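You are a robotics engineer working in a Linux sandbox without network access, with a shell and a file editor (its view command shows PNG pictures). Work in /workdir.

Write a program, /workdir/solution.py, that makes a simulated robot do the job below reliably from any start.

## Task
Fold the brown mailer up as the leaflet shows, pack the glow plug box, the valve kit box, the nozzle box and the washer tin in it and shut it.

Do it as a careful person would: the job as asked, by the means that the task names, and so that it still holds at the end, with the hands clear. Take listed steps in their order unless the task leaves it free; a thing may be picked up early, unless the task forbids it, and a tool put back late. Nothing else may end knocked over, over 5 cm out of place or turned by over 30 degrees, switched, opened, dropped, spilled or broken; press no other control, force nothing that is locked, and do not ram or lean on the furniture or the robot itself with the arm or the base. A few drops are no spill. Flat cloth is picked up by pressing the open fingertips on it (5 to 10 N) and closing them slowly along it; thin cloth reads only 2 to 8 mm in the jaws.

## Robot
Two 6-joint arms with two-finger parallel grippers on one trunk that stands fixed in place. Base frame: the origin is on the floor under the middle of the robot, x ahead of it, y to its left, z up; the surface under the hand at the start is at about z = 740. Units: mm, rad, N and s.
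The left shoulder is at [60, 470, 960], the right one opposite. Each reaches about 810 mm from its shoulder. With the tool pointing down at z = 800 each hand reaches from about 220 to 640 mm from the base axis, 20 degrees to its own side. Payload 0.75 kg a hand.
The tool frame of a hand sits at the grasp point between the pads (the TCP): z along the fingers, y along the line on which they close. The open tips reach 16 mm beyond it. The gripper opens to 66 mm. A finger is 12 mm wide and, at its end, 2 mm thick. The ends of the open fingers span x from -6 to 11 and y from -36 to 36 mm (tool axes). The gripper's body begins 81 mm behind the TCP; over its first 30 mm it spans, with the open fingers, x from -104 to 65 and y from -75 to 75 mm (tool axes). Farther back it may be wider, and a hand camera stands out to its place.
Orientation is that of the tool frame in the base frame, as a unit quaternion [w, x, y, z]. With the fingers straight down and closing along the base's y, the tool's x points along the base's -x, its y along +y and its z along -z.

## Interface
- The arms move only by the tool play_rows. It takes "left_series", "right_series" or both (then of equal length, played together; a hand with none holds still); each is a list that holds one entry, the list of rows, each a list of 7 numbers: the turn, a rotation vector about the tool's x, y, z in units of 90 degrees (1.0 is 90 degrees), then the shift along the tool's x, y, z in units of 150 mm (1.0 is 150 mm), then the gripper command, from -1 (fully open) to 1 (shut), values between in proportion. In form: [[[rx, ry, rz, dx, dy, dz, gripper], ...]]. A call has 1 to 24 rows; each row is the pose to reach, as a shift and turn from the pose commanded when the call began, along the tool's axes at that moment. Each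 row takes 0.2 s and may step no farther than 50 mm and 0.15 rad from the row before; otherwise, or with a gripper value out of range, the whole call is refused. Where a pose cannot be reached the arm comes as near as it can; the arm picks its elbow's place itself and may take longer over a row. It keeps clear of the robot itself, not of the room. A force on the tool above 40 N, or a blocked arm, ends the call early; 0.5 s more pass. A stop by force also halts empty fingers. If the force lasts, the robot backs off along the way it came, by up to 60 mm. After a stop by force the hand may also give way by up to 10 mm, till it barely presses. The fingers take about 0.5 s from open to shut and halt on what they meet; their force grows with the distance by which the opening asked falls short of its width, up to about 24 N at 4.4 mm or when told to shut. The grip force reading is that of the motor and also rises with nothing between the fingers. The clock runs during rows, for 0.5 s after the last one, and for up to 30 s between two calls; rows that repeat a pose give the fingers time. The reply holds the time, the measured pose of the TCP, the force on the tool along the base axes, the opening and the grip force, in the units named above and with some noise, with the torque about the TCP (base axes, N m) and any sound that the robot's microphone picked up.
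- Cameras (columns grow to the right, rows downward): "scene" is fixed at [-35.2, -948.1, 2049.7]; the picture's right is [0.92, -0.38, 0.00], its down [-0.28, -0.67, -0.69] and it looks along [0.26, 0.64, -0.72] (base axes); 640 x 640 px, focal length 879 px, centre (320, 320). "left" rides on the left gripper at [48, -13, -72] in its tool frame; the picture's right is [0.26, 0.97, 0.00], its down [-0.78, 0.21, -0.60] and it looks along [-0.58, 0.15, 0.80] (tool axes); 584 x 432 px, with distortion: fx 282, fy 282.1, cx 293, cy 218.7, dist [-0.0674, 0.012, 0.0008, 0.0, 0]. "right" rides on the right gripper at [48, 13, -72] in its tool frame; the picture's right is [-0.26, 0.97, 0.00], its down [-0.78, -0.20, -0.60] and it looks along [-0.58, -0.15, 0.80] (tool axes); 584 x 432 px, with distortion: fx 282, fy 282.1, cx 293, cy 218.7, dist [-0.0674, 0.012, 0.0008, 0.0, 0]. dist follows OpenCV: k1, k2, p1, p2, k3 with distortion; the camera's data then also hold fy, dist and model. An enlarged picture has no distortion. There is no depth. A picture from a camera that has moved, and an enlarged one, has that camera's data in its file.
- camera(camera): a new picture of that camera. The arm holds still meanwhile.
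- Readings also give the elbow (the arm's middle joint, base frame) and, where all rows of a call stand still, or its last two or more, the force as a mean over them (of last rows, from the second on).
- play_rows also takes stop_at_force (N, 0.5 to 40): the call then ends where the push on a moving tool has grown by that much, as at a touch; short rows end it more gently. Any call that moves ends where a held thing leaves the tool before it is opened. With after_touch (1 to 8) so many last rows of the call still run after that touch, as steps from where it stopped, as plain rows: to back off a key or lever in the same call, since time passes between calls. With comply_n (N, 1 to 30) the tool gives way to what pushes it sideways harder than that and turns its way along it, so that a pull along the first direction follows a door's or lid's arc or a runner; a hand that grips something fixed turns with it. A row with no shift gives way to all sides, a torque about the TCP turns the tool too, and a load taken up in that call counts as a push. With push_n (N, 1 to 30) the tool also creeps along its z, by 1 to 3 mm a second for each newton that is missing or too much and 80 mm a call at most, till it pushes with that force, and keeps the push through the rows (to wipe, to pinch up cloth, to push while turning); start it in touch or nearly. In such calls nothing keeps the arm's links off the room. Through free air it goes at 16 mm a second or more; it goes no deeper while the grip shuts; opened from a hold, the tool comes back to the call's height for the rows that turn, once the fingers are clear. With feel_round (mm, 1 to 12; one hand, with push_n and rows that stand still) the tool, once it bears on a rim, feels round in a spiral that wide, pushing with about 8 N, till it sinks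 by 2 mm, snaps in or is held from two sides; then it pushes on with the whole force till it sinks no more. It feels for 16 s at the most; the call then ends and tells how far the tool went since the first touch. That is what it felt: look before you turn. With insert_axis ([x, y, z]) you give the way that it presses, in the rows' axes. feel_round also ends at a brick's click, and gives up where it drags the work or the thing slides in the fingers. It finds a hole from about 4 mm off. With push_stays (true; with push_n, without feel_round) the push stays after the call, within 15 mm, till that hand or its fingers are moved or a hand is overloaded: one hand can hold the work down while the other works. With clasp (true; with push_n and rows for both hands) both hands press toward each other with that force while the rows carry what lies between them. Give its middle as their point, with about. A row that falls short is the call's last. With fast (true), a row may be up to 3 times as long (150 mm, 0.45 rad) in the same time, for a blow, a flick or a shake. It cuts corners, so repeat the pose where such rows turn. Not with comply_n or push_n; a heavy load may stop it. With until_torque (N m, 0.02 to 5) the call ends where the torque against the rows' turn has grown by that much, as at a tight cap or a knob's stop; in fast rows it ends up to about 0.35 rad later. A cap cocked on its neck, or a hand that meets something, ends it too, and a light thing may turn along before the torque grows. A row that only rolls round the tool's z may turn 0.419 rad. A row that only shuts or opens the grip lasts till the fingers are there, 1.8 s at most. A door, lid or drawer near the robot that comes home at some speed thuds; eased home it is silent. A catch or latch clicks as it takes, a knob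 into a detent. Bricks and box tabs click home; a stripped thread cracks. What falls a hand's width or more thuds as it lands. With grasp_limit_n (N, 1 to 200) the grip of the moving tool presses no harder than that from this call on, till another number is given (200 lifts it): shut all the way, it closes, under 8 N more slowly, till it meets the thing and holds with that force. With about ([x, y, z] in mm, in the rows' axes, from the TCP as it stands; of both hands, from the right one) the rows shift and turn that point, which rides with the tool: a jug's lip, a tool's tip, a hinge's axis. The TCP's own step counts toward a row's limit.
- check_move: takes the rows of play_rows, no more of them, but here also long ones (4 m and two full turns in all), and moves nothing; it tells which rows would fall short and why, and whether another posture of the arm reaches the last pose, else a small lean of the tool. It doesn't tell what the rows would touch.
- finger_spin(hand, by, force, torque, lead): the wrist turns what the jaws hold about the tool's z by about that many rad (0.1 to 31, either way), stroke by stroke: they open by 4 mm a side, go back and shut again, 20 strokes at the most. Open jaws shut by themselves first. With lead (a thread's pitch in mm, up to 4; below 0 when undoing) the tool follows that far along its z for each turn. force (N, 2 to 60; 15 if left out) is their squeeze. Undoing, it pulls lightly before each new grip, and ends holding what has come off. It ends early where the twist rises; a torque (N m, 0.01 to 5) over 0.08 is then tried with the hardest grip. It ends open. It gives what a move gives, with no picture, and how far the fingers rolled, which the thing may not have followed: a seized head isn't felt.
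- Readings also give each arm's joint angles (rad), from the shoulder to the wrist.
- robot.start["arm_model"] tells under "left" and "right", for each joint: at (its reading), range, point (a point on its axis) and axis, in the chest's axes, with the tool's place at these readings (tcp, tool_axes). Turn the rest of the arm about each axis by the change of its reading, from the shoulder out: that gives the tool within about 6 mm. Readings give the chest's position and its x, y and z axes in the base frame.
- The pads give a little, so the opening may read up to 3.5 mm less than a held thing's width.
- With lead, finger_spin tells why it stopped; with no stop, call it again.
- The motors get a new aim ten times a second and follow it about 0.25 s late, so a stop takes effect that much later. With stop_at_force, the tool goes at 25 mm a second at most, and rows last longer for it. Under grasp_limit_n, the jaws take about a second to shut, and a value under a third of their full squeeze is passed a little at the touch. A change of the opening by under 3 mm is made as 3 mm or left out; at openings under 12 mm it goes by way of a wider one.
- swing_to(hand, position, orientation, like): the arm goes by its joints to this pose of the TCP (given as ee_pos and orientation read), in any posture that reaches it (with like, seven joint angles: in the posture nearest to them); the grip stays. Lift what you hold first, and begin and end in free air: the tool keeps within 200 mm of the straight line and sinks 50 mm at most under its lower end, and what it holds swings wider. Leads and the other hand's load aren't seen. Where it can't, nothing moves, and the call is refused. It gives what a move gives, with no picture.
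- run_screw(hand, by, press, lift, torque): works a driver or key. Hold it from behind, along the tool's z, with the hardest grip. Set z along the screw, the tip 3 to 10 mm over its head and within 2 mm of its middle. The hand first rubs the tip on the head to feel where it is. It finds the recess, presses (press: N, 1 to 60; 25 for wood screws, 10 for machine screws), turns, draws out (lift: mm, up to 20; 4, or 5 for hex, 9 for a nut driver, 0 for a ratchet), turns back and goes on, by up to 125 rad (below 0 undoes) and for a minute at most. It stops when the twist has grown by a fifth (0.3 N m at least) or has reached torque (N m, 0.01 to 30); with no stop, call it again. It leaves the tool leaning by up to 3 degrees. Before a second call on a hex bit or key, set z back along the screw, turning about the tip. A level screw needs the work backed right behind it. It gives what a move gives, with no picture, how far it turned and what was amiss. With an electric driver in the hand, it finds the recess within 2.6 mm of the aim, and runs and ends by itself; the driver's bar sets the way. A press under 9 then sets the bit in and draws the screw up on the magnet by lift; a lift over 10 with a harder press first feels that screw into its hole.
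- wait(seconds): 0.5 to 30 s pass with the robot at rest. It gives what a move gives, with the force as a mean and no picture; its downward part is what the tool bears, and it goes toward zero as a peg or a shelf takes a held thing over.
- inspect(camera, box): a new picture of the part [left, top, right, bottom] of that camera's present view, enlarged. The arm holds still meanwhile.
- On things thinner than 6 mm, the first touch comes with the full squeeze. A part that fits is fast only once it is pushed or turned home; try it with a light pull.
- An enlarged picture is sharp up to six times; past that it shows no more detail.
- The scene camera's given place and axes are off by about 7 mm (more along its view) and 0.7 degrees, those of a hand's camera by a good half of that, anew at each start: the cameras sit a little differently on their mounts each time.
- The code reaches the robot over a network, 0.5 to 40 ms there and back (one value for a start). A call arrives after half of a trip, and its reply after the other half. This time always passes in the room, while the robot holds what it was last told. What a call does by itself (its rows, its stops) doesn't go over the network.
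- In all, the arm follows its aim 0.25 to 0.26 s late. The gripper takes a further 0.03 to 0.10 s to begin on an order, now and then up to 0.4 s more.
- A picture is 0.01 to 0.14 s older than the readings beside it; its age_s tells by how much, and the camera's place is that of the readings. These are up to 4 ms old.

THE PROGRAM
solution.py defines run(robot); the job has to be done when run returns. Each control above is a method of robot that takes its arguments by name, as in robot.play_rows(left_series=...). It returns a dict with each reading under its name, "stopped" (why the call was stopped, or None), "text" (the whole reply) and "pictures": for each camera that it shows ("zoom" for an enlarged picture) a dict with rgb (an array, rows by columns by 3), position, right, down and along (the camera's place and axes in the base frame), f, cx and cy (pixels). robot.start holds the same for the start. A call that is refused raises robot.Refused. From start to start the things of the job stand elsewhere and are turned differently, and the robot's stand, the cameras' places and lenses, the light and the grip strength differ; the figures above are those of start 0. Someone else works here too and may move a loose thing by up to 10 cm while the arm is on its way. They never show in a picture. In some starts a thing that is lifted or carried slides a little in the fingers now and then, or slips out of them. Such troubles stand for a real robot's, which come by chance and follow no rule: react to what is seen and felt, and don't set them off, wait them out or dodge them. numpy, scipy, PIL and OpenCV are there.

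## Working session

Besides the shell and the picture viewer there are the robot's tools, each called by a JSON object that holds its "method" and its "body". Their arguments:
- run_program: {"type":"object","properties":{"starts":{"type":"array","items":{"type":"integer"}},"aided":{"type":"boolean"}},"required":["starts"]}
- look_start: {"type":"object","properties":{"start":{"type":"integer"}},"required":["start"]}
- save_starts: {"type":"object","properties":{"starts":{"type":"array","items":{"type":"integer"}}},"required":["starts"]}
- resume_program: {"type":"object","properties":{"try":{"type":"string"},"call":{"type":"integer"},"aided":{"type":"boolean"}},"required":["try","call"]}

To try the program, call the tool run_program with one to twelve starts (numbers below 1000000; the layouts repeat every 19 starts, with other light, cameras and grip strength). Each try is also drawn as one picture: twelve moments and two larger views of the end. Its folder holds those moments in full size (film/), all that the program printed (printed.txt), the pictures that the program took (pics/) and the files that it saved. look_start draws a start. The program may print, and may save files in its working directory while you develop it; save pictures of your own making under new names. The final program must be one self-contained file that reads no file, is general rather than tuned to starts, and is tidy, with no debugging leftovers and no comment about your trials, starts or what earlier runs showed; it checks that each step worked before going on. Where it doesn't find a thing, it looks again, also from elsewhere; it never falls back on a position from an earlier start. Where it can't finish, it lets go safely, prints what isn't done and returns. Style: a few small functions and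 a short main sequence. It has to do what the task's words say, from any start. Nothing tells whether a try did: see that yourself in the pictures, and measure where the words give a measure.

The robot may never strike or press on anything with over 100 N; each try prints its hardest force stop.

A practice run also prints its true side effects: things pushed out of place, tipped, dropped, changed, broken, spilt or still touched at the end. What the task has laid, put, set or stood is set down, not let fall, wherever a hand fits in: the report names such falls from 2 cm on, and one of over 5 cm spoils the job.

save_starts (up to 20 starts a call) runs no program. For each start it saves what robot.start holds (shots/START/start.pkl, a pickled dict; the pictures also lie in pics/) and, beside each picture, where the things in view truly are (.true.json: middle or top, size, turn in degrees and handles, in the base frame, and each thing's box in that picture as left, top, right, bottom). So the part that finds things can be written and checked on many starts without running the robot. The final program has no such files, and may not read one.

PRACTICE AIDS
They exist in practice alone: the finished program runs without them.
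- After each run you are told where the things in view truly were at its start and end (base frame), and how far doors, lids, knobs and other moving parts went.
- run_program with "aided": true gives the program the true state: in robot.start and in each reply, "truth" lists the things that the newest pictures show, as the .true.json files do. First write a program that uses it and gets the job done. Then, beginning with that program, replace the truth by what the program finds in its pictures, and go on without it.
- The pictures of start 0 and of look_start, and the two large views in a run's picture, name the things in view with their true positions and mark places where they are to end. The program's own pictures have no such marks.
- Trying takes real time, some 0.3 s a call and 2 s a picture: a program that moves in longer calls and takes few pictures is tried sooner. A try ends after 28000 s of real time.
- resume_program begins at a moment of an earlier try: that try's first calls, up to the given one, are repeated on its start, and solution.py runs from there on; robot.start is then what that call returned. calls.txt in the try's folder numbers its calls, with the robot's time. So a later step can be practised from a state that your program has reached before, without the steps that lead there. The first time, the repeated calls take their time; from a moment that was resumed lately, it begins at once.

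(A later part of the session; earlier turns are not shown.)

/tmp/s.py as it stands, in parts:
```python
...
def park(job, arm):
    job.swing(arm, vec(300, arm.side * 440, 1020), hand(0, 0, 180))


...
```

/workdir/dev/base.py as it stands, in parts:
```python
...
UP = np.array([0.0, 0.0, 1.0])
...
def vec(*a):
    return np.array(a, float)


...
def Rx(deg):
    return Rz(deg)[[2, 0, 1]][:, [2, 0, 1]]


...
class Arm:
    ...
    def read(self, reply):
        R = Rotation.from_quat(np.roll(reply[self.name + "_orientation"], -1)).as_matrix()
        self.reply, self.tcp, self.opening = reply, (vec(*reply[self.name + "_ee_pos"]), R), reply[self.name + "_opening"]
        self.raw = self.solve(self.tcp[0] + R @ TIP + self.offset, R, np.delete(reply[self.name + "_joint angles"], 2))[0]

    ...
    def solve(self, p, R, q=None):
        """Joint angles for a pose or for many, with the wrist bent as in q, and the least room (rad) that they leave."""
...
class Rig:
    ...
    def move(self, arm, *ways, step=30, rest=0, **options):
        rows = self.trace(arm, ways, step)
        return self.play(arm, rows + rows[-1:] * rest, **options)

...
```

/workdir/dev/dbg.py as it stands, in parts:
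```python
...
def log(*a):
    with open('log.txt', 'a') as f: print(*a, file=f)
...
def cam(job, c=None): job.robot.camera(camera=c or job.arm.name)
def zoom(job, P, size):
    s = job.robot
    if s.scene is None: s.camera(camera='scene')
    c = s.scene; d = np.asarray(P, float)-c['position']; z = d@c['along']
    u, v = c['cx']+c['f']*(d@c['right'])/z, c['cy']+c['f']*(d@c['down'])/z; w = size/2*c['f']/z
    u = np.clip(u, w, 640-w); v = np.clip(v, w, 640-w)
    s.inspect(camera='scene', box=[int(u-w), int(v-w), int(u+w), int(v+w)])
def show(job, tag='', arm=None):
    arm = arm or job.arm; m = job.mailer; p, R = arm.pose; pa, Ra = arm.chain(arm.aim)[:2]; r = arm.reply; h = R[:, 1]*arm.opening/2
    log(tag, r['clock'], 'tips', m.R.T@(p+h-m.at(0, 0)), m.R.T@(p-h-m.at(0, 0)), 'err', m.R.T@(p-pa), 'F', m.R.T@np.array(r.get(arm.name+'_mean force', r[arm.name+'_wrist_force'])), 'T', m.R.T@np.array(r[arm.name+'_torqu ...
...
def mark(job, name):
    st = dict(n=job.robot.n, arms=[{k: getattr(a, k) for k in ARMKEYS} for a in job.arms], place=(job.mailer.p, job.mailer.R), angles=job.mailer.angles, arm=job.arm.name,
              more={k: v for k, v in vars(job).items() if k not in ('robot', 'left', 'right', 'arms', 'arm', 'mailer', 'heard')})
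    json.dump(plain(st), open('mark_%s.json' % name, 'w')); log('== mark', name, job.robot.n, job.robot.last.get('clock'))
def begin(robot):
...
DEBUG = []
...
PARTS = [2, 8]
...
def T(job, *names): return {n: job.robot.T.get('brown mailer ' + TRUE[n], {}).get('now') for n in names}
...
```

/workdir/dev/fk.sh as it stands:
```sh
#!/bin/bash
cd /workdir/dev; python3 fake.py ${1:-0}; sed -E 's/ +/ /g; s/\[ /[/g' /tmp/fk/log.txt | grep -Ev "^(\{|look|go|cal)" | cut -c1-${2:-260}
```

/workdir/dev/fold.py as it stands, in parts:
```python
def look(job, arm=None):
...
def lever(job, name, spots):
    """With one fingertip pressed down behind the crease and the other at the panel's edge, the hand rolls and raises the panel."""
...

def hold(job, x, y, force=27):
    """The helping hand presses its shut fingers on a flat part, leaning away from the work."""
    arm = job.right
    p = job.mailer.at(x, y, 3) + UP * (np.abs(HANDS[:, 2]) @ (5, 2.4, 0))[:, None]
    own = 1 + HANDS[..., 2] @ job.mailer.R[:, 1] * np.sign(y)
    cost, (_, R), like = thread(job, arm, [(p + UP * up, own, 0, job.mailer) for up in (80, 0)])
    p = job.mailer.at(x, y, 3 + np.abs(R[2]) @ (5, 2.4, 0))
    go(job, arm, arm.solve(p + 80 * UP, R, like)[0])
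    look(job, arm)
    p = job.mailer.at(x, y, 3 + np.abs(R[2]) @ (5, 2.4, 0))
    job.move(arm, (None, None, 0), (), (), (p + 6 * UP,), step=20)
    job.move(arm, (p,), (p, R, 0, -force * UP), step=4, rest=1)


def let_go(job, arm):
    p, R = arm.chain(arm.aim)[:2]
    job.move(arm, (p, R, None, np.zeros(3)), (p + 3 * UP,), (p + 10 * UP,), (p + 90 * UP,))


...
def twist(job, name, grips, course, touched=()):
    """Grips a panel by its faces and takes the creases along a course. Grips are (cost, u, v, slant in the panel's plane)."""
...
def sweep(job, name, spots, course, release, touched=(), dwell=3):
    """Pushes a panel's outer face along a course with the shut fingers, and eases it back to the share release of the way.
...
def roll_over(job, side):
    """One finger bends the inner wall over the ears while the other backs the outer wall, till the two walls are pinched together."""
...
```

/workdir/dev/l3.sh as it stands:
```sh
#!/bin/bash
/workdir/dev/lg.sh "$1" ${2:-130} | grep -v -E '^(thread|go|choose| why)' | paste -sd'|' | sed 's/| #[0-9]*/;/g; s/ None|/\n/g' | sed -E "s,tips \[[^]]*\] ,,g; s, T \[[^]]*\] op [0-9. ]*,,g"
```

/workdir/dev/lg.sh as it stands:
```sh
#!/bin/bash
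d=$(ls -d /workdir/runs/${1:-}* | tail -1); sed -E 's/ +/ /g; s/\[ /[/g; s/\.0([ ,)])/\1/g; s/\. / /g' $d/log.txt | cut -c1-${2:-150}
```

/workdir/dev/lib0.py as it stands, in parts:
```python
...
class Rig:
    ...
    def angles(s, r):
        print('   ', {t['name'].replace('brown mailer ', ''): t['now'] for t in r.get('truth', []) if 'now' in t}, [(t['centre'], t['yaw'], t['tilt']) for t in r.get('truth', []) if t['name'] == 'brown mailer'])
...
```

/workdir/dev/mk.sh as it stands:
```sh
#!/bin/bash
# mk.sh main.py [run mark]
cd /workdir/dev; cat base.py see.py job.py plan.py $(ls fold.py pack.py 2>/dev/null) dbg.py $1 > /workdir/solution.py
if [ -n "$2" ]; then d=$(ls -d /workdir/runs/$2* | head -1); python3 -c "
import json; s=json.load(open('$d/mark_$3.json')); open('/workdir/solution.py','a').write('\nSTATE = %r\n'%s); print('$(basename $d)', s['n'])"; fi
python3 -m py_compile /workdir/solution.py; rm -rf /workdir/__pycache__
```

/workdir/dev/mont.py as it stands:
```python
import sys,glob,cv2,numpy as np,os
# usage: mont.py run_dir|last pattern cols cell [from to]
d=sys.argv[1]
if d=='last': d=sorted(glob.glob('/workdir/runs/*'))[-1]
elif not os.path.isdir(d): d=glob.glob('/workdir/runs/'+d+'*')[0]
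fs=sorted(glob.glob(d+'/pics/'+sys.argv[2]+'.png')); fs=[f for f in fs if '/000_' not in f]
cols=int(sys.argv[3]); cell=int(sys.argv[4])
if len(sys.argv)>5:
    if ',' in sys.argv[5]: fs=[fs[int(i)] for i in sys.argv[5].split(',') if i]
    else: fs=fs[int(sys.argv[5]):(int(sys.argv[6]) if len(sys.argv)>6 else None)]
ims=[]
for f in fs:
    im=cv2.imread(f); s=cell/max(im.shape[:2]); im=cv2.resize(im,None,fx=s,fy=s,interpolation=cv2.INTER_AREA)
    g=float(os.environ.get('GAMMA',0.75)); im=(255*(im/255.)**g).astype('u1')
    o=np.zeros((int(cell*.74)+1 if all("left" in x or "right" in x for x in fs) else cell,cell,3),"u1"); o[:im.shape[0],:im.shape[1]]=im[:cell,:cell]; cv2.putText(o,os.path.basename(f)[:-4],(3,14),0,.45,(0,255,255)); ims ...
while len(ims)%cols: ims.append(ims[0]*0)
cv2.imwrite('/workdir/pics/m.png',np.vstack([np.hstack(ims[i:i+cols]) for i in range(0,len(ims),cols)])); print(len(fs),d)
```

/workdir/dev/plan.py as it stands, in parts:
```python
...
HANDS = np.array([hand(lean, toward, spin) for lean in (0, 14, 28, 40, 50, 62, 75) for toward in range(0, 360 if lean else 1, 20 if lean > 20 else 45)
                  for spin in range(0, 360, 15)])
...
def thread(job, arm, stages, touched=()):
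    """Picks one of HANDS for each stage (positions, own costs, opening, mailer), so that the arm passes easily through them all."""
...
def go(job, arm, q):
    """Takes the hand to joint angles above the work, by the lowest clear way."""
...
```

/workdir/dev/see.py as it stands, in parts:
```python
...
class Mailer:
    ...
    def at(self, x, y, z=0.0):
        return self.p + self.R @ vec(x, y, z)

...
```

```bash
cd /workdir/dev; for r in 047 049 052 053; do echo $r; ./lg.sh $r 100 | grep -E 'FW=|BW=|mark|LFE|LBE|^look' | sed -E 's/ (x|y|z|yaw|tilt|R[A-Z]+|LWT|LOW)=-?[0-9]+//g; s/^look[^A-Z]*/l /' | paste -sd'|' | cut -c1-900; done; ./lg.sh 063 | tail -3; tail -6 ../runs/063*/calls.txt | cut -c1-80
```

```text
047
 #144 LBE=13| #148 BW=70 FW=36|l | #155 LBE=-1 BW=137| #156 LBE=-9| #159 LBE=4|== mark bw 160 None| #162 BW=82|l | #166 FW=137| #167 FW=140| #168 FW=143| #170 FW=85|== mark fw 171 None|l | #179 LFE=76| #180 FW=79 LFE=151| #183 LFE=87|== mark fe 185 None|l | #192 LBE=88| #193 LBE=155 BW=75| #196 LBE=89 LFE=75|== mark be 199 None
049
 #172 FW=85 LBE=4|l F=79 B=81|l F=83 B=82 I=25| #190 LBE=100| #191 LBE=157 BW=73| #195 LBE=90|l F=86 B=74 BE=90 I=25| #200 LFE=119 FW=82| #201 LFE=149 FW=78| #204 LFE=86|== mark il 204 443.2|l F=76 B=73 FE=85 BE=89 I=25|== mark so 222 None
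052
 #172 FW=85| #173 LBE=4|l F=79 B=81|l F=79 B=80 I=21|l F=81 B=82 I=35| #203 LBE=73| #204 LBE=157 BW=74| #208 LBE=90|l F=83 B=76 BE=88 I=36| #214 LFE=119| #215 FW=79 LFE=152| #218 LFE=87| #223 FW=72|== mark il 223 478.5|l F=75 B=76 FE=85 BE=88 I=37|== mark so 241 None
053
 #224 LIW=34 LFE=87 LBE=90 FW=72| #225 BW=74|l F=71 B=72 FE=87 BE=90 I=35|== mark il 230 499.2|l F=71 B=73 FE=86 BE=89 I=33|== mark so 249 None
sweep 374.1 tips [-19.2 -4 20.9] [-19.2 -4 20.9] err [0 0 0.] F [-0.9 1.3 4.8] T [0.9 -0.2 0.9] op 0 0.0
 #192 RFE=-28 LFE=-28
 #193 RFE=-14 FW=88 LFE=-14 x=404 yaw=1
192 376.6 s wait
193 382.0 s play_rows
194 383.3 s play_rows
195 383.3 s camera
196 413.8 s wait
197 413.8 s camera
```

```bash
cd /workdir/dev; cat > m11.py <<'E'
def run(robot):
    job = begin(robot); L, Rt = job.arms; PARTS[0] = 1; DEBUG[:] = ['peak!']
    job.mailer.angles.update(topL=44, innerL=21)
    sweep(job, 'front', [(0, 44, 50)], {'front': (70, 100)}, 0, dwell=2); job.mailer.angles['front'] = 83
    sweep(job, 'flap', [(0, 20, 20)], {'back': (70, 98)}, 0.2, ['lid'], dwell=2); job.mailer.angles['back'] = 82
    cam(job, 'scene'); mark(job, 'up'); PARTS[0] = 6; DEBUG[:] = ['parts']
    roll_over(job, 'L'); cam(job); zoom(job, job.mailer.at(0, 70, 40), 200)
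    mark(job, 'so')
E
./mk.sh m11.py 061 tws; ./fk.sh | grep -v tips
```

```text
061_start0 277
ok 0 30 calls 7 pics 83 s
thread 0.0 [(0.0, 62, 130, -180), (0.0, 62, 130, -180), (0.0, 62, 130, -180)]
thread 1.2 [(0.8, 14, 119, -180), (0.3, 14, 76, -180), (0.0, 14, 32, -180)]
== mark up 297 53.900000000000006
choose 2.16 [12, -20, -1]
== mark so 315 82.79999999999997
```

{"method": "resume_program", "body": {"try": "061_start0", "call": 277, "aided": true}}

```text
start 0: the program ran to its end; ended at 688 s after 38 calls; force stops 0; side effects: mailer right inner is still touched; picture: runs/064_start0/film.png
truly, at the start (base frame, mm): brown mailer middle [368.0, 226.0, 741.0], turned -86.0 degrees; glow plug box middle [544.0, -130.0, 762.0], turned -83.0 degrees; brown mailer inside top [372.0, 227.0, 743.0], turned -86.0 degrees; valve kit box middle [478.0, -105.0, 761.0], turned -83.0 degrees; nozzle box middle [362.0, -106.0, 762.0], turned -89.0 degrees; washer tin middle [418.0, -182.0, 761.0], turned -86.0 degrees; spares board middle [452.0, -137.0, 746.0], turned -86.0 degrees; blue cloth middle [396.0, -345.0, 758.0], its own corners [[513.0, -305.0, 751.0], [476.0, -386.0, 741.0], [299.0, -335.0, 741.0], [396.0, -254.0, 748.0]], 26% lying open; brown mailer right front ear middle [294.0, 108.0, 741.0], turned to -0.0 degrees (shut 90.0, open 0.0); brown mailer right outer wall middle [376.0, 104.0, 741.0], turned to -0.0 degrees (shut 90.0, open 0.0); brown mailer right wall top middle [378.0, 72.0, 741.0], turned to 0.0 degrees (shut 90.0, open 0.0); brown mailer front wall middle [285.0, 221.0, 741.0], turned to 0.0 degrees (shut 90.0, open 0.0); brown mailer right inner wall middle [380.0, 40.0, 741.0], turned to 0.0 degrees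 (shut 90.0, open 0.0); brown mailer right back ear middle [456.0, 118.0, 741.0], turned to 0.0 degrees (shut 90.0, open 0.0); brown mailer back wall middle [451.0, 232.0, 741.0], turned to -0.0 degrees (shut 90.0, open 0.0); brown mailer left front ear middle [279.0, 335.0, 741.0], turned to -0.0 degrees (shut 90.0, open 0.0)
truly, at the end (base frame, mm): brown mailer middle [402.0, 200.0, 742.0], turned -121.0 degrees; glow plug box middle [544.0, -130.0, 762.0], turned -83.0 degrees; brown mailer inside top [405.0, 198.0, 743.0], turned -121.0 degrees; valve kit box middle [478.0, -105.0, 761.0], turned -83.0 degrees; nozzle box middle [362.0, -106.0, 762.0], turned -89.0 degrees; washer tin middle [418.0, -182.0, 761.0], turned -86.0 degrees; brown mailer right inner wall middle [306.0, 40.0, 741.0], turned to 0.4 degrees (shut 90.0, open 0.0); brown mailer right wall top middle [322.0, 67.0, 741.0], turned to -0.3 degrees (shut 90.0, open 0.0); brown mailer right outer wall middle [339.0, 95.0, 742.0], turned to -0.0 degrees (shut 90.0, open 0.0); brown mailer left wall top middle [448.0, 277.0, 801.0], turned to 73.0 degrees (shut 90.0, open 0.0); brown mailer left front ear middle [420.0, 294.0, 771.0], turned to 89.5 degrees (shut 90.0, open 0.0); brown mailer right back ear middle [393.0, 73.0, 769.0], turned to -0.9 degrees (shut 90.0, open 0.0); brown mailer left inner wall middle [446.0, 274.0, 773.0], turned to 106.0 degrees (shut 90.0, open 0.0); brown mailer left outer wall middle [450.0, 280.0, 771.0], turned to 89.7 degrees (shut 90.0, open 0.0); brown mailer right front ear middle [295.0, 132.0, 769.0], turned to -0.8 degrees (shut 90.0, open 0.0); brown mailer left back ear middle [478.0, 260.0, 772.0], turned to 89.5 degrees (shut 90.0, open 0.0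)
truly, parts that move: brown mailer right front ear turns from 90 (shut) to 0 (open) degrees: -0 at the start, -0.8 to -0 on the way, -0.8 at the end; brown mailer right outer wall turns from 90 (shut) to 0 (open) degrees: -0 at the start, -0 to -0 on the way, -0 at the end; brown mailer right wall top turns from 90 (shut) to 0 (open) degrees: 0 at the start, -0.3 to 0 on the way, -0.3 at the end; brown mailer front wall turns from 90 (shut) to 0 (open) degrees: 0 at the start, 0 to 92.6 on the way, 85 at the end; brown mailer right inner wall turns from 90 (shut) to 0 (open) degrees: 0 at the start, 0 to 0.4 on the way, 0.4 at the end; brown mailer right back ear turns from 90 (shut) to 0 (open) degrees: 0 at the start, -0.9 to 0 on the way, -0.9 at the end; brown mailer back wall turns from 90 (shut) to 0 (open) degrees: -0 at the start, -0 to 81.8 on the way, 81.8 at the end; brown mailer left front ear turns from 90 (shut) to 0 (open) degrees: -0 at the start, -0 to 89.7 on the way, 89.5 at the end
```

```bash
cd /workdir/dev; ./lg.sh "" 170 | sed -E 's/ T \[[^]]*\]//; s/tips.*err/err/' | grep -v -E 'why|^go|^thread' | tail -n +2;  python3 mont.py last '*' 2 500 -2
```

```text
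 #279 BW=73
 #280 LOW=45
look 0.76 214 [0.3 0.7 0.3] -0.1 F=76 B=73 FE=89 BE=92 O=45 T=43 I=20
 #283 FW=93 x=402
peak 624.3 err [-4.1 -3.9 -1.3] F [-7.8 0.3 4.8] op 0 16.3
 #286 FW=85
look 0.68 52 [4 0.5 -0.5] -1.5 F=83 B=72 FE=89 BE=92 O=45 T=43 I=20
 #293 L=8 LLW=-10
peak 654.5 err [1.4 0.5 1.2] F [13.8 0.3 -0.2] op 0 18.0
 #296 BW=82 L=1 LLW=-1
== mark up 297 None
choose 2.72 [12, -20, -1]
look 0.7 100 [1.6 -1.8 -1.2] 0.7 F=83 B=83 FE=90 BE=92 O=43 T=45 I=22
 #302 LBE=90
 #303 LIW=39 LWT=61 LOW=56
 673.9 err [-1.2 0.5 1.7] F [0.3 1.5 4 ] op 52.6 0.4
 #304 LOW=63
 675.4 err [-1.1 1.4 1.8] F [4.5 3.6 -5.8] op 43.9 0.2
 #305 LIW=42 LWT=64 LOW=87
 676.9 err [1.2 3.2 1.6] F [4.5 3.9 -2.5] op 47.1 0.7
 #306 LIW=59 LWT=77 LOW=90
 678.4 err [1 1.8 1.8] F [4 2.4 -1.1] op 35.5 0.7
 #307 LIW=77 LWT=84
 680 err [1.3 1.7 1.9] F [0 1.4 5.9] op 22.2 1.9
 #308 LIW=89 LWT=79
 681.7 err [1.1 -0.7 4.4] F [-5.5 -0.6 8.5] op 16.3 23.7
 #309 LIW=94 LWT=76
pinch 682.8 err [1 -0.7 4.5] F [-6.1 -0.6 9.2] op 15.6 24.0
 #310 LIW=107
down 684.8 err [0.8 2.1 3 ] F [0.7 0 20 ] op 8.4 23.4
 #312 LWT=73
== mark so 315 None
2 /workdir/runs/064_start0
```

View /workdir/pics/m.png

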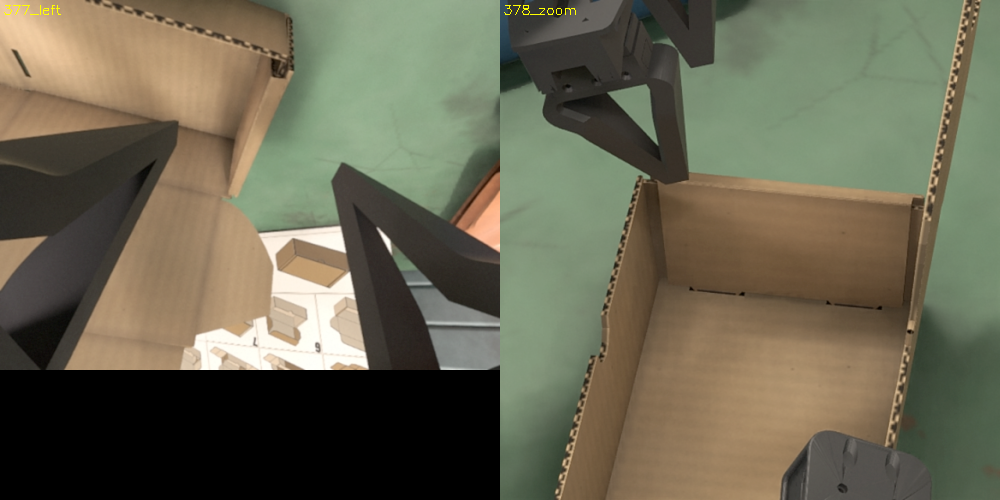

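```bash
cd /workdir; grep -i -E "click|sound|heard" runs/064*/log.txt runs/064*/calls.txt runs/064*/printed.txt | cut -c1-200 | head; grep TXT runs/064*/log.txt | cut -c1-200
```

```text
(no output)
```

```bash
cd /workdir/dev; cat > m11.py <<'E'
def run(robot):
    job = begin(robot); L, Rt = job.arms; m = job.mailer
    P = lambda up: np.tile(m.at(-10, 87, 63 + up), (len(HANDS), 1))
    own = 6 * (1 + HANDS[:, 2, 2]) + np.abs(HANDS[:, :, 0] @ m.R[:, 0])
    cost, (_, R), like = thread(job, L, [(P(up), own, 0, m) for up in (60, 0)], ['topL', 'innerL', 'outerL', 'front earL', 'back earL'])
    go(job, L, L.solve(P(60)[0], R, like)[0]); look(job); m = job.mailer
    job.move(L, (None, None, 0), (), (), (P(4)[0],), step=15)
    for f in (5, 12, 20, 28):
        job.move(L, (P(0)[0], R, 0, -f * UP), step=4, rest=3); show(job, 'press'); cam(job); log(T(job, 'topL', 'innerL', 'outerL', 'front', 'back'))
    log(L.reply['text'][-300:])
    let_go(job, L); cam(job); cam(job, 'scene'); log(T(job, 'topL', 'innerL', 'outerL', 'front', 'back'))
    log(job.robot.T['brown mailer left inner wall'])
E
./mk.sh m11.py 064 so; ./fk.sh | grep -v tips
```

```text
064_start0 315
0 FAILED KeyError('brown mailer left inner wall') [('run', 1046)]
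thread 0.39 [(0.2, 14, 119, -89), (0.2, 14, 119, -89)]
clock
```

{"method": "resume_program", "body": {"try": "064_start0", "call": 315, "aided": true}}

```text
start 0: the program ran to its end; ended at 706 s after 15 calls; force stops 0; side effects: mailer right inner is still touched; picture: runs/065_start0/film.png
truly, at the start (base frame, mm): brown mailer middle [368.0, 226.0, 741.0], turned -86.0 degrees; glow plug box middle [544.0, -130.0, 762.0], turned -83.0 degrees; brown mailer inside top [372.0, 227.0, 743.0], turned -86.0 degrees; valve kit box middle [478.0, -105.0, 761.0], turned -83.0 degrees; nozzle box middle [362.0, -106.0, 762.0], turned -89.0 degrees; washer tin middle [418.0, -182.0, 761.0], turned -86.0 degrees; spares board middle [452.0, -137.0, 746.0], turned -86.0 degrees; blue cloth middle [396.0, -345.0, 758.0], its own corners [[513.0, -305.0, 751.0], [476.0, -386.0, 741.0], [299.0, -335.0, 741.0], [396.0, -254.0, 748.0]], 26% lying open; brown mailer right front ear middle [294.0, 108.0, 741.0], turned to -0.0 degrees (shut 90.0, open 0.0); brown mailer right outer wall middle [376.0, 104.0, 741.0], turned to -0.0 degrees (shut 90.0, open 0.0); brown mailer right wall top middle [378.0, 72.0, 741.0], turned to 0.0 degrees (shut 90.0, open 0.0); brown mailer front wall middle [285.0, 221.0, 741.0], turned to 0.0 degrees (shut 90.0, open 0.0); brown mailer right inner wall middle [380.0, 40.0, 741.0], turned to 0.0 degrees (shut 90.0, open 0.0); brown mailer right back ear middle [456.0, 118.0, 741.0], turned to 0.0 degrees (shut 90.0, open 0.0); brown mailer back wall middle [451.0, 232.0, 741.0], turned to -0.0 degrees (shut 90.0, open 0.0); brown mailer left front ear middle [279.0, 335.0, 741.0], turned to -0.0 degrees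 (shut 90.0, open 0.0)
truly, at the end (base frame, mm): brown mailer middle [402.0, 200.0, 742.0], turned -121.0 degrees; glow plug box middle [544.0, -130.0, 762.0], turned -83.0 degrees; brown mailer inside top [405.0, 198.0, 743.0], turned -121.0 degrees; valve kit box middle [478.0, -105.0, 761.0], turned -83.0 degrees; nozzle box middle [362.0, -106.0, 762.0], turned -89.0 degrees; washer tin middle [418.0, -182.0, 761.0], turned -86.0 degrees; brown mailer right inner wall middle [306.0, 40.0, 741.0], turned to 0.4 degrees (shut 90.0, open 0.0); brown mailer right wall top middle [322.0, 67.0, 741.0], turned to -0.2 degrees (shut 90.0, open 0.0); brown mailer right outer wall middle [339.0, 95.0, 742.0], turned to -0.1 degrees (shut 90.0, open 0.0); brown mailer right back ear middle [391.0, 74.0, 769.0], turned to -0.9 degrees (shut 90.0, open 0.0); brown mailer left lid wing middle [505.0, 259.0, 852.0], turned to -1.3 degrees (shut 90.0, open 0.0); brown mailer right front ear middle [296.0, 131.0, 769.0], turned to -0.8 degrees (shut 90.0, open 0.0); brown mailer left wall top middle [448.0, 277.0, 800.0], turned to 80.4 degrees (shut 90.0, open 0.0); brown mailer tuck flap middle [452.0, 170.0, 930.0], turned to 1.3 degrees (shut 90.0, open 0.0); brown mailer lid middle [451.0, 171.0, 852.0], turned to 1.0 degrees (shut 90.0, open 0.0); brown mailer right lid wing middle [398.0, 82.0, 853.0], turned to 0.0 degrees (shut 90.0, open 0.0)
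truly, parts that move: brown mailer right front ear turns from 90 (shut) to 0 (open) degrees: -0 at the start, -0.8 to -0 on the way, -0.8 at the end; brown mailer right outer wall turns from 90 (shut) to 0 (open) degrees: -0 at the start, -0.1 to -0 on the way, -0.1 at the end; brown mailer right wall top turns from 90 (shut) to 0 (open) degrees: 0 at the start, -0.3 to 0 on the way, -0.2 at the end; brown mailer front wall turns from 90 (shut) to 0 (open) degrees: 0 at the start, 0 to 92.6 on the way, 85 at the end; brown mailer right inner wall turns from 90 (shut) to 0 (open) degrees: 0 at the start, 0 to 0.4 on the way, 0.4 at the end; brown mailer right back ear turns from 90 (shut) to 0 (open) degrees: 0 at the start, -0.9 to 0 on the way, -0.9 at the end; brown mailer back wall turns from 90 (shut) to 0 (open) degrees: -0 at the start, -0 to 81.8 on the way, 81.8 at the end; brown mailer left front ear turns from 90 (shut) to 0 (open) degrees: -0 at the start, -0 to 89.7 on the way, 89.5 at the end
```

```bash
cd /workdir/dev; ./lg.sh "" 400 | sed -E 's/ T \[[^]]*\]//; s/tips.*err/err/' | grep -v -E 'why|^go|^thread'
```

```text
 #316 LWT=73 LIW=106 LOW=90 LFE=90 x=402 y=200 z=742 yaw=-31
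look 0.43 56 [-0.2 0.1 0 ] 0 F=80 B=83 FE=91 BE=92 O=87 T=91 I=90
 #319 LBE=90
press 699.2 err [-0.9 -0.6 1 ] F [-1 -1.5 6.5] op 0 19.2
{'topL': 75.3, 'innerL': 103.8, 'outerL': 89.6, 'front': None, 'back': None}
 #322 LWT=78 LIW=101
press 700.6 err [-0.8 -0.7 0.5] F [0.9 -0.6 10.2] op 0 19.3
{'topL': 77.8, 'innerL': 101.3, 'outerL': 89.5, 'front': None, 'back': None}
 TXT 324 701.9 ['heard: click, click'] None
 #324 LWT=80
press 701.9 err [-0.6 -0.6 -0.1] F [1.9 -0.2 17.4] op 0 19.0
{'topL': 80.4, 'innerL': 98.8, 'outerL': 89.5, 'front': None, 'back': None}
press 703.2 err [-0.7 -0.7 -0.3] F [-0.2 -0.4 23.3] op 0 19.0
{'topL': 80.4, 'innerL': 98.8, 'outerL': 89.6, 'front': None, 'back': None}
nger_force: 17.9
right_joint angles: [0.939, 0.812, 0, 1.527, 1.056, 0.559, -0.923]
right_elbow: [213.1, -261.2, 1123.2]
left joints allow a turn about the tool's z of: [4.189, -1.745]
chest position: [-0.4, -0.3, 960.0]
chest axes: [[1, 0, 0.0005], [0, 1, 0.0002], [-0.0005, -0.0002, 1.0]]
{'topL': 80.4, 'innerL': 98.8, 'outerL': 89.6, 'front': None, 'back': None}
{'name': 'brown mailer left inner wall', 'centre': [446, 274, 772.0], 'handles': [[446, 274, 751.0]], 'moves': 'turns', 'axis': [0.86, -0.51, 0.0], 'pivot': [447, 275, 801.0], 'now': 98.8, 'shut_open': [90, 0.0]}
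```

```bash
cd /workdir/dev; python3 - <<'E'
s=open('fold.py').read()
a=s.index('def hold('); b=s.index('def let_go(')
s=s[:a]+'''def press(job, arm, spot, lean, force, touched=()):
    """Presses the shut fingers down on a spot of the mailer, if it can be with the hand leaning that far toward the mailer's left."""
    def point(R, up):
        return job.mailer.at(*spot) + np.multiply.outer(up + np.abs(R[..., 2, :]) @ (5, 2.4, 0), UP)

    own = (1 + HANDS[..., 2] @ job.mailer.R @ Rx(-lean)[:, 2]) * (2 if lean else 8)
    _, (_, R), like = thread(job, arm, [(point(HANDS, up), own, 0, job.mailer) for up in (80, 0)], touched)
    go(job, arm, like)
    look(job, arm)
    job.move(arm, (None, None, 0), (), (), (point(R, 6),), step=20)
    job.move(arm, (point(R, 0),), (None, None, 0, -force * UP), step=4, rest=2)


'''+s[b:]
open('fold.py','w').write(s)
E
cat > pack.py <<'E'


def fold_side(job, side):
    s, names = 1 if side == "L" else -1, [part + side for part in ("outer", "top", "inner")]
    course = lambda *rows: dict(zip(names, zip(*rows)))
    grips = lambda u: [(abs(slant) / 40 + abs(v) / 40, u, v, slant) for slant in (0, -12, 12, -24, 24, -36, 36) for v in (0, -15, 15)]
    for rest in (23, 35):
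        lever(job, names[2], (0, -4, 4)); job.mailer.angles[names[2]] = rest
    for ear, v in (("back ear", 16), ("front ear", -16)):
        sweep(job, ear + side, [(0, (42, 38), s * v)], {ear + side: (-12, 160)}, 0.5); job.mailer.angles[ear + side] = 88
    mark(job, 'ears' + side)
    twist(job, names[2], grips(37), course((2, 6, 62), (45, 6, 50), (92, 3, 28), (46, 2, 36)))
    twist(job, names[2], grips(-11), course((62, 0, 3), (42, 60, 0), (34, 94, 0), (64, 58, 0), (48, 48, 10)), names)
    job.mailer.angles.update(zip(names, (45, 44, 21))); mark(job, 'tw' + side)
    roll_over(job, side)
    press(job, job.arm, (0, s * 87.5, 62), 0, 24, names + ["front ear" + side, "back ear" + side]); let_go(job, job.arm)
E
cat > m11.py <<'E'
def run(robot):
    job = begin(robot); L, Rt = job.arms; m = job.mailer; PARTS[0] = 1
    press(job, L, (0, 87.5, 62), 0, 24, ['topL', 'innerL', 'outerL', 'front earL', 'back earL']); let_go(job, L)
    job.mailer.angles.update(outerL=90, topL=81, innerL=99, front=85, back=85)
    let_go(job, Rt); park(job, Rt); m = job.mailer
    d = vec(370, 130, 740) - m.p
    twist(job, 'front', [(abs(s) / 40 + abs(v) / 80, 34, v, s) for s in (0, -15, 15) for v in (0, -30, 30)], {'front': (85,) * 4, 'turn': (0, 90, 180, 180), 'dx': (0, 0, d[0], d[0]), 'dy': (0, 40, d[1], d[1])})
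    press(job, Rt, (0, 25, 3), 45, 27); mark(job, 'turned')
    fold_side(job, 'R'); cam(job, 'scene'); mark(job, 'box')
E
./mk.sh m11.py 064 so; ./fk.sh 0 150| grep -v -E 'tips|^\[|lifter|gripped'
```

```text
064_start0 315
ok 0 92 calls 12 pics 256 s
thread 0.1 [(0.0, 1, 42, 46), (0.0, 1, 42, 46)]
choose 0.23 [34, 0, 0, -1]
thread 5.79 [(2.1, 40, 70, -89), (3.4, 28, 70, -89)]
== mark turned 342 71.3
choose 1.28 [50, -4, -90, 8]
choose 1.48 [50, -4, -90, 8]
thread 1.8 [(0.1, 50, -50, 15), (0.0, 50, -50, 0), (0.0, 50, -69, -30), (0.0, 28, -89, -60), (0.0, 28, -89, -75), (0.0, 40, -89, -75), (0.2, 28, -109,
thread 2.92 [(1.3, 40, -90, 15), (0.8, 40, -90, 30), (0.3, 40, -90, 30), (0.0, 28, -90, 30), (0.0, 28, -90, 30), (0.0, 28, -90, 30), (0.0, 28, -70, 45
== mark earsR 380 171.9
choose 1.79 [37, -15, -24, 1]
choose 3.35 [-11, -15, 0, 1]
== mark twR 401 219.4
choose 0.86 [0, 10, -1]
thread 0.31 [(0.0, 0, -54, 60), (0.2, 14, 120, 45)]
== mark box 419 256.30000000000007
```

{"method": "resume_program", "body": {"try": "064_start0", "call": 315, "aided": true}}

```text
start 0: the program crashed; ended at 853 s after 57 calls; force stops 23, the hardest at 55 N; side effects: mailer front is still touched; picture: runs/066_start0/film.png
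truly, at the start (base frame, mm): brown mailer middle [368.0, 226.0, 741.0], turned -86.0 degrees; glow plug box middle [544.0, -130.0, 762.0], turned -83.0 degrees; brown mailer inside top [372.0, 227.0, 743.0], turned -86.0 degrees; valve kit box middle [478.0, -105.0, 761.0], turned -83.0 degrees; nozzle box middle [362.0, -106.0, 762.0], turned -89.0 degrees; washer tin middle [418.0, -182.0, 761.0], turned -86.0 degrees; spares board middle [452.0, -137.0, 746.0], turned -86.0 degrees; blue cloth middle [396.0, -345.0, 758.0], its own corners [[513.0, -305.0, 751.0], [476.0, -386.0, 741.0], [299.0, -335.0, 741.0], [396.0, -254.0, 748.0]], 26% lying open; brown mailer right front ear middle [294.0, 108.0, 741.0], turned to -0.0 degrees (shut 90.0, open 0.0); brown mailer right outer wall middle [376.0, 104.0, 741.0], turned to -0.0 degrees (shut 90.0, open 0.0); brown mailer right wall top middle [378.0, 72.0, 741.0], turned to 0.0 degrees (shut 90.0, open 0.0); brown mailer front wall middle [285.0, 221.0, 741.0], turned to 0.0 degrees (shut 90.0, open 0.0); brown mailer right inner wall middle [380.0, 40.0, 741.0], turned to 0.0 degrees (shut 90.0, open 0.0); brown mailer right back ear middle [456.0, 118.0, 741.0], turned to 0.0 degrees (shut 90.0, open 0.0); brown mailer back wall middle [451.0, 232.0, 741.0], turned to -0.0 degrees (shut 90.0, open 0.0); brown mailer left front ear middle [279.0, 335.0, 741.0], turned to -0.0 degrees (shut 90.0, open 0.0)
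truly, at the end (base frame, mm): brown mailer middle [495.0, 155.0, 796.0], turned 45.0 degrees; glow plug box middle [544.0, -130.0, 762.0], turned -83.0 degrees; brown mailer inside top [494.0, 156.0, 792.0], turned 45.0 degrees; valve kit box middle [478.0, -105.0, 761.0], turned -83.0 degrees; nozzle box middle [362.0, -106.0, 762.0], turned -89.0 degrees; washer tin middle [418.0, -182.0, 761.0], turned -86.0 degrees; brown mailer left wall top middle [390.0, 133.0, 795.0], turned to 85.1 degrees (shut 90.0, open 0.0); brown mailer right front ear middle [556.0, 256.0, 849.0], turned to -1.4 degrees (shut 90.0, open 0.0); brown mailer left outer wall middle [408.0, 110.0, 796.0], turned to 89.5 degrees (shut 90.0, open 0.0); brown mailer left inner wall middle [413.0, 116.0, 796.0], turned to 94.1 degrees (shut 90.0, open 0.0); brown mailer left back ear middle [412.0, 111.0, 766.0], turned to 89.5 degrees (shut 90.0, open 0.0); brown mailer left lid wing middle [344.0, 161.0, 743.0], turned to 0.8 degrees (shut 90.0, open 0.0); brown mailer left front ear middle [412.0, 112.0, 826.0], turned to 89.5 degrees (shut 90.0, open 0.0); brown mailer front wall middle [474.0, 177.0, 849.0], turned to 91.3 degrees (shut 90.0, open 0.0); brown mailer right outer wall middle [581.0, 242.0, 796.0], turned to 2.7 degrees (shut 90.0, open 0.0); brown mailer right wall top middle [603.0, 266.0, 795.0], turned to -0.3 degrees (shut 90.0, open 0.0)
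truly, parts that move: brown mailer right front ear turns from 90 (shut) to 0 (open) degrees: -0 at the start, -1.4 to 2.7 on the way, -1.4 at the end; brown mailer right outer wall turns from 90 (shut) to 0 (open) degrees: -0 at the start, -0.1 to 2.7 on the way, 2.7 at the end; brown mailer right wall top turns from 90 (shut) to 0 (open) degrees: 0 at the start, -0.3 to 0 on the way, -0.3 at the end; brown mailer front wall turns from 90 (shut) to 0 (open) degrees: 0 at the start, 0 to 91.4 on the way, 91.3 at the end; brown mailer right inner wall turns from 90 (shut) to 0 (open) degrees: 0 at the start, 0 to 0.4 on the way, 0.3 at the end; brown mailer right back ear turns from 90 (shut) to 0 (open) degrees: 0 at the start, -0.9 to 0 on the way, -0.9 at the end; brown mailer back wall turns from 90 (shut) to 0 (open) degrees: -0 at the start, -0 to 88 on the way, 85.9 at the end; brown mailer left front ear turns from 90 (shut) to 0 (open) degrees: -0 at the start, -0 to 89.5 on the way, 89.5 at the end
Traceback (most recent call last):
  File "solution.py", line 1058, in run
    fold_side(job, 'R'); cam(job, 'scene'); mark(job, 'box')
    ~~~~~~~~~^^^^^^^^^^
  File "solution.py", line 932, in fold_side
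    sweep(job, ear + side, [(0, (42, 38), s * v)], {ear + side: (-12, 160)}, 0.5); job.mailer.angles[ear + side] = 88
    ~~~~~^^^^^^^^^^^^^^^^^^^^^^^^^^^^^^^^^^^^^^^^^^^^^^^^^^^^^^^^^^^^^^^^^^^^^^^^
  File "solution.py", line 878, in sweep
    go(job, arm, arm.solve(*pose(0, 4, 70)[:2], like)[0])
    ~~^^^^^^^^^^^^^^^^^^^^^^^^^^^^^^^^^^^^^^^^^^^^^^^^^^^
  File "solution.py", line 696, in go
    job.play(arm, rows(arm.aim, arm.aim - lift, arm.gap) + rows(arm.aim - lift, q - lift) + rows(q - lift, q) + 2 * rows(q, q))
    ~~~~~~~~^^^^^^^^^^^^^^^^^^^^^^^^^^^^^^^^^^^^^^^^^^^^^^^^^^^^^^^^^^^^^^^^^^^^^^^^^^^^^^^^^^^^^^^^^^^^^^^^^^^^^^^^^^^^^^^^^^^
  File "solution.py", line 166, in play
    reply = self.take(self.robot.play_rows(**{arm.name + "_series": [out]}, **options))
                      ~~~~~~~~~~~~~~~~~~~~^^^^^^^^^^^^^^^^^^^^^^^^^^^^^^^^^^^^^^^^^^^^
  File "solution.py", line 951, in call
    try: r = getattr(s.robot, name)(**k)
             ~~~~~~~~~~~~~~~~~~~~~~^^^^^
Refused: row 1 steps farther than a row can; nothing moved
```

```bash
cd /workdir/dev; ./l3.sh "" 60
```

```text
 #316 LWT=73 x=402 y=200 z=742 yaw=-31; LIW=106|look 0.55 121 [-3.6 -1 1.5] -1.1 F=85 B=82 FE=90 BE=92 O=89 ; LOW=90 LFE=90 LBE=90| TXT 320 702.1 ['heard: click, click'] None; LWT=80 LIW=99; LWT=85; LIW=94 BW=88 FW=88|look 0.77 48 [1.3 1.5 0.7] 0.2 F=85 B=85 FE=90 BE=92 O=90 T=; tilt=3|gripped 2.1; x=396 z=746 yaw=94; x=384 y=133 yaw=149|[85 180 -19.2 -66.6]; z=742 tilt=0| TXT 338 753.7 ['right hand out of reach, approached as far |look 0.57 133 [-1.8 0.4 -0.4] 0.7 F=85 B=87 FE=90 BE=92 O=89| TXT 340 755.3 ['right hand out of reach, approached as far ; LLW=-2 x=388 y=137 z=747 tilt=6| TXT 344 776.2 ['stopped in row 23 (right hand): the force o; L=-4 x=457 z=786 yaw=156 tilt=56|== mark turned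 344 776.2; LLW=1 L=0 x=478 y=128 z=795 yaw=143 tilt=90| TXT 346 785.1 ['stopped in row 13 (left hand): the force on; FW=91 x=475 y=152 yaw=136|look 0.02 1 [0 0.1 -0 ] -0 F=85 B=87 FE=90 BE=92 O=89 T=81 I| TXT 348 786.5 ['stopped in row 4 (left hand): the force on ; ROW=2| TXT 349 790.8 ['stopped in row 19 (left hand): the force on| TXT 350 794.4 ['stopped in row 16 (left hand): the force on; x=479| TXT 351 798.5 ['stopped in row 19 (left hand): the force on| TXT 352 802.9 ['stopped in row 19 (left hand): the force on; x=484| TXT 353 806.8 ['stopped in row 17 (left hand): the force on|lifter [-15.4 0.5 7.5]| TXT 354 808.4 ['stopped in row 4 (left hand): the force on ; x=488|lifter [-15.4 -6.3 2.5]| TXT 355 810 ['stopped in row 5 (left hand): the force on th; RFE=3|lifter [-15.4 -8 -1.8]| TXT 356 811.3 ['stopped in row 4 (left hand): the force on ; x=491 y=156| TXT 358 819.9 ['stopped in row 12 (left hand): the force on| TXT 359 822.3 ['stopped in row 10 (left hand): the force on; RFE=-1 x=494| TXT 360 824.2 ['stopped in row 8 (left hand): the force on | TXT 361 825.6 ['stopped in row 5 (left hand): the force on | TXT 362 829 ['stopped in row 12 (left hand): the force on t; x=487 y=164 z=805 tilt=102|look 0 0 [0 0 0.] 0 F=85 B=87 FE=90 BE=92 O=89 T=81 I=99 I=2| TXT 364 830.4 ['stopped in row 4 (left hand): the force on ; x=494 y=157 z=797 tilt=93| TXT 365 834.5 ['stopped in row 18 (left hand): the force on| TXT 366 838.3 ['stopped in row 17 (left hand): the force on| TXT 368 845.7 ['stopped in row 8 (left hand): the force on | TXT 369 848 ['stopped in row 9 (left hand): the force on th| TXT 370 850 ['stopped in row 8 (left hand): the force on th| TXT 371 851.3 ['stopped in row 4 (left hand): the force on | REFUSED play_rows row 1 steps farther than a row can; nothi
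```

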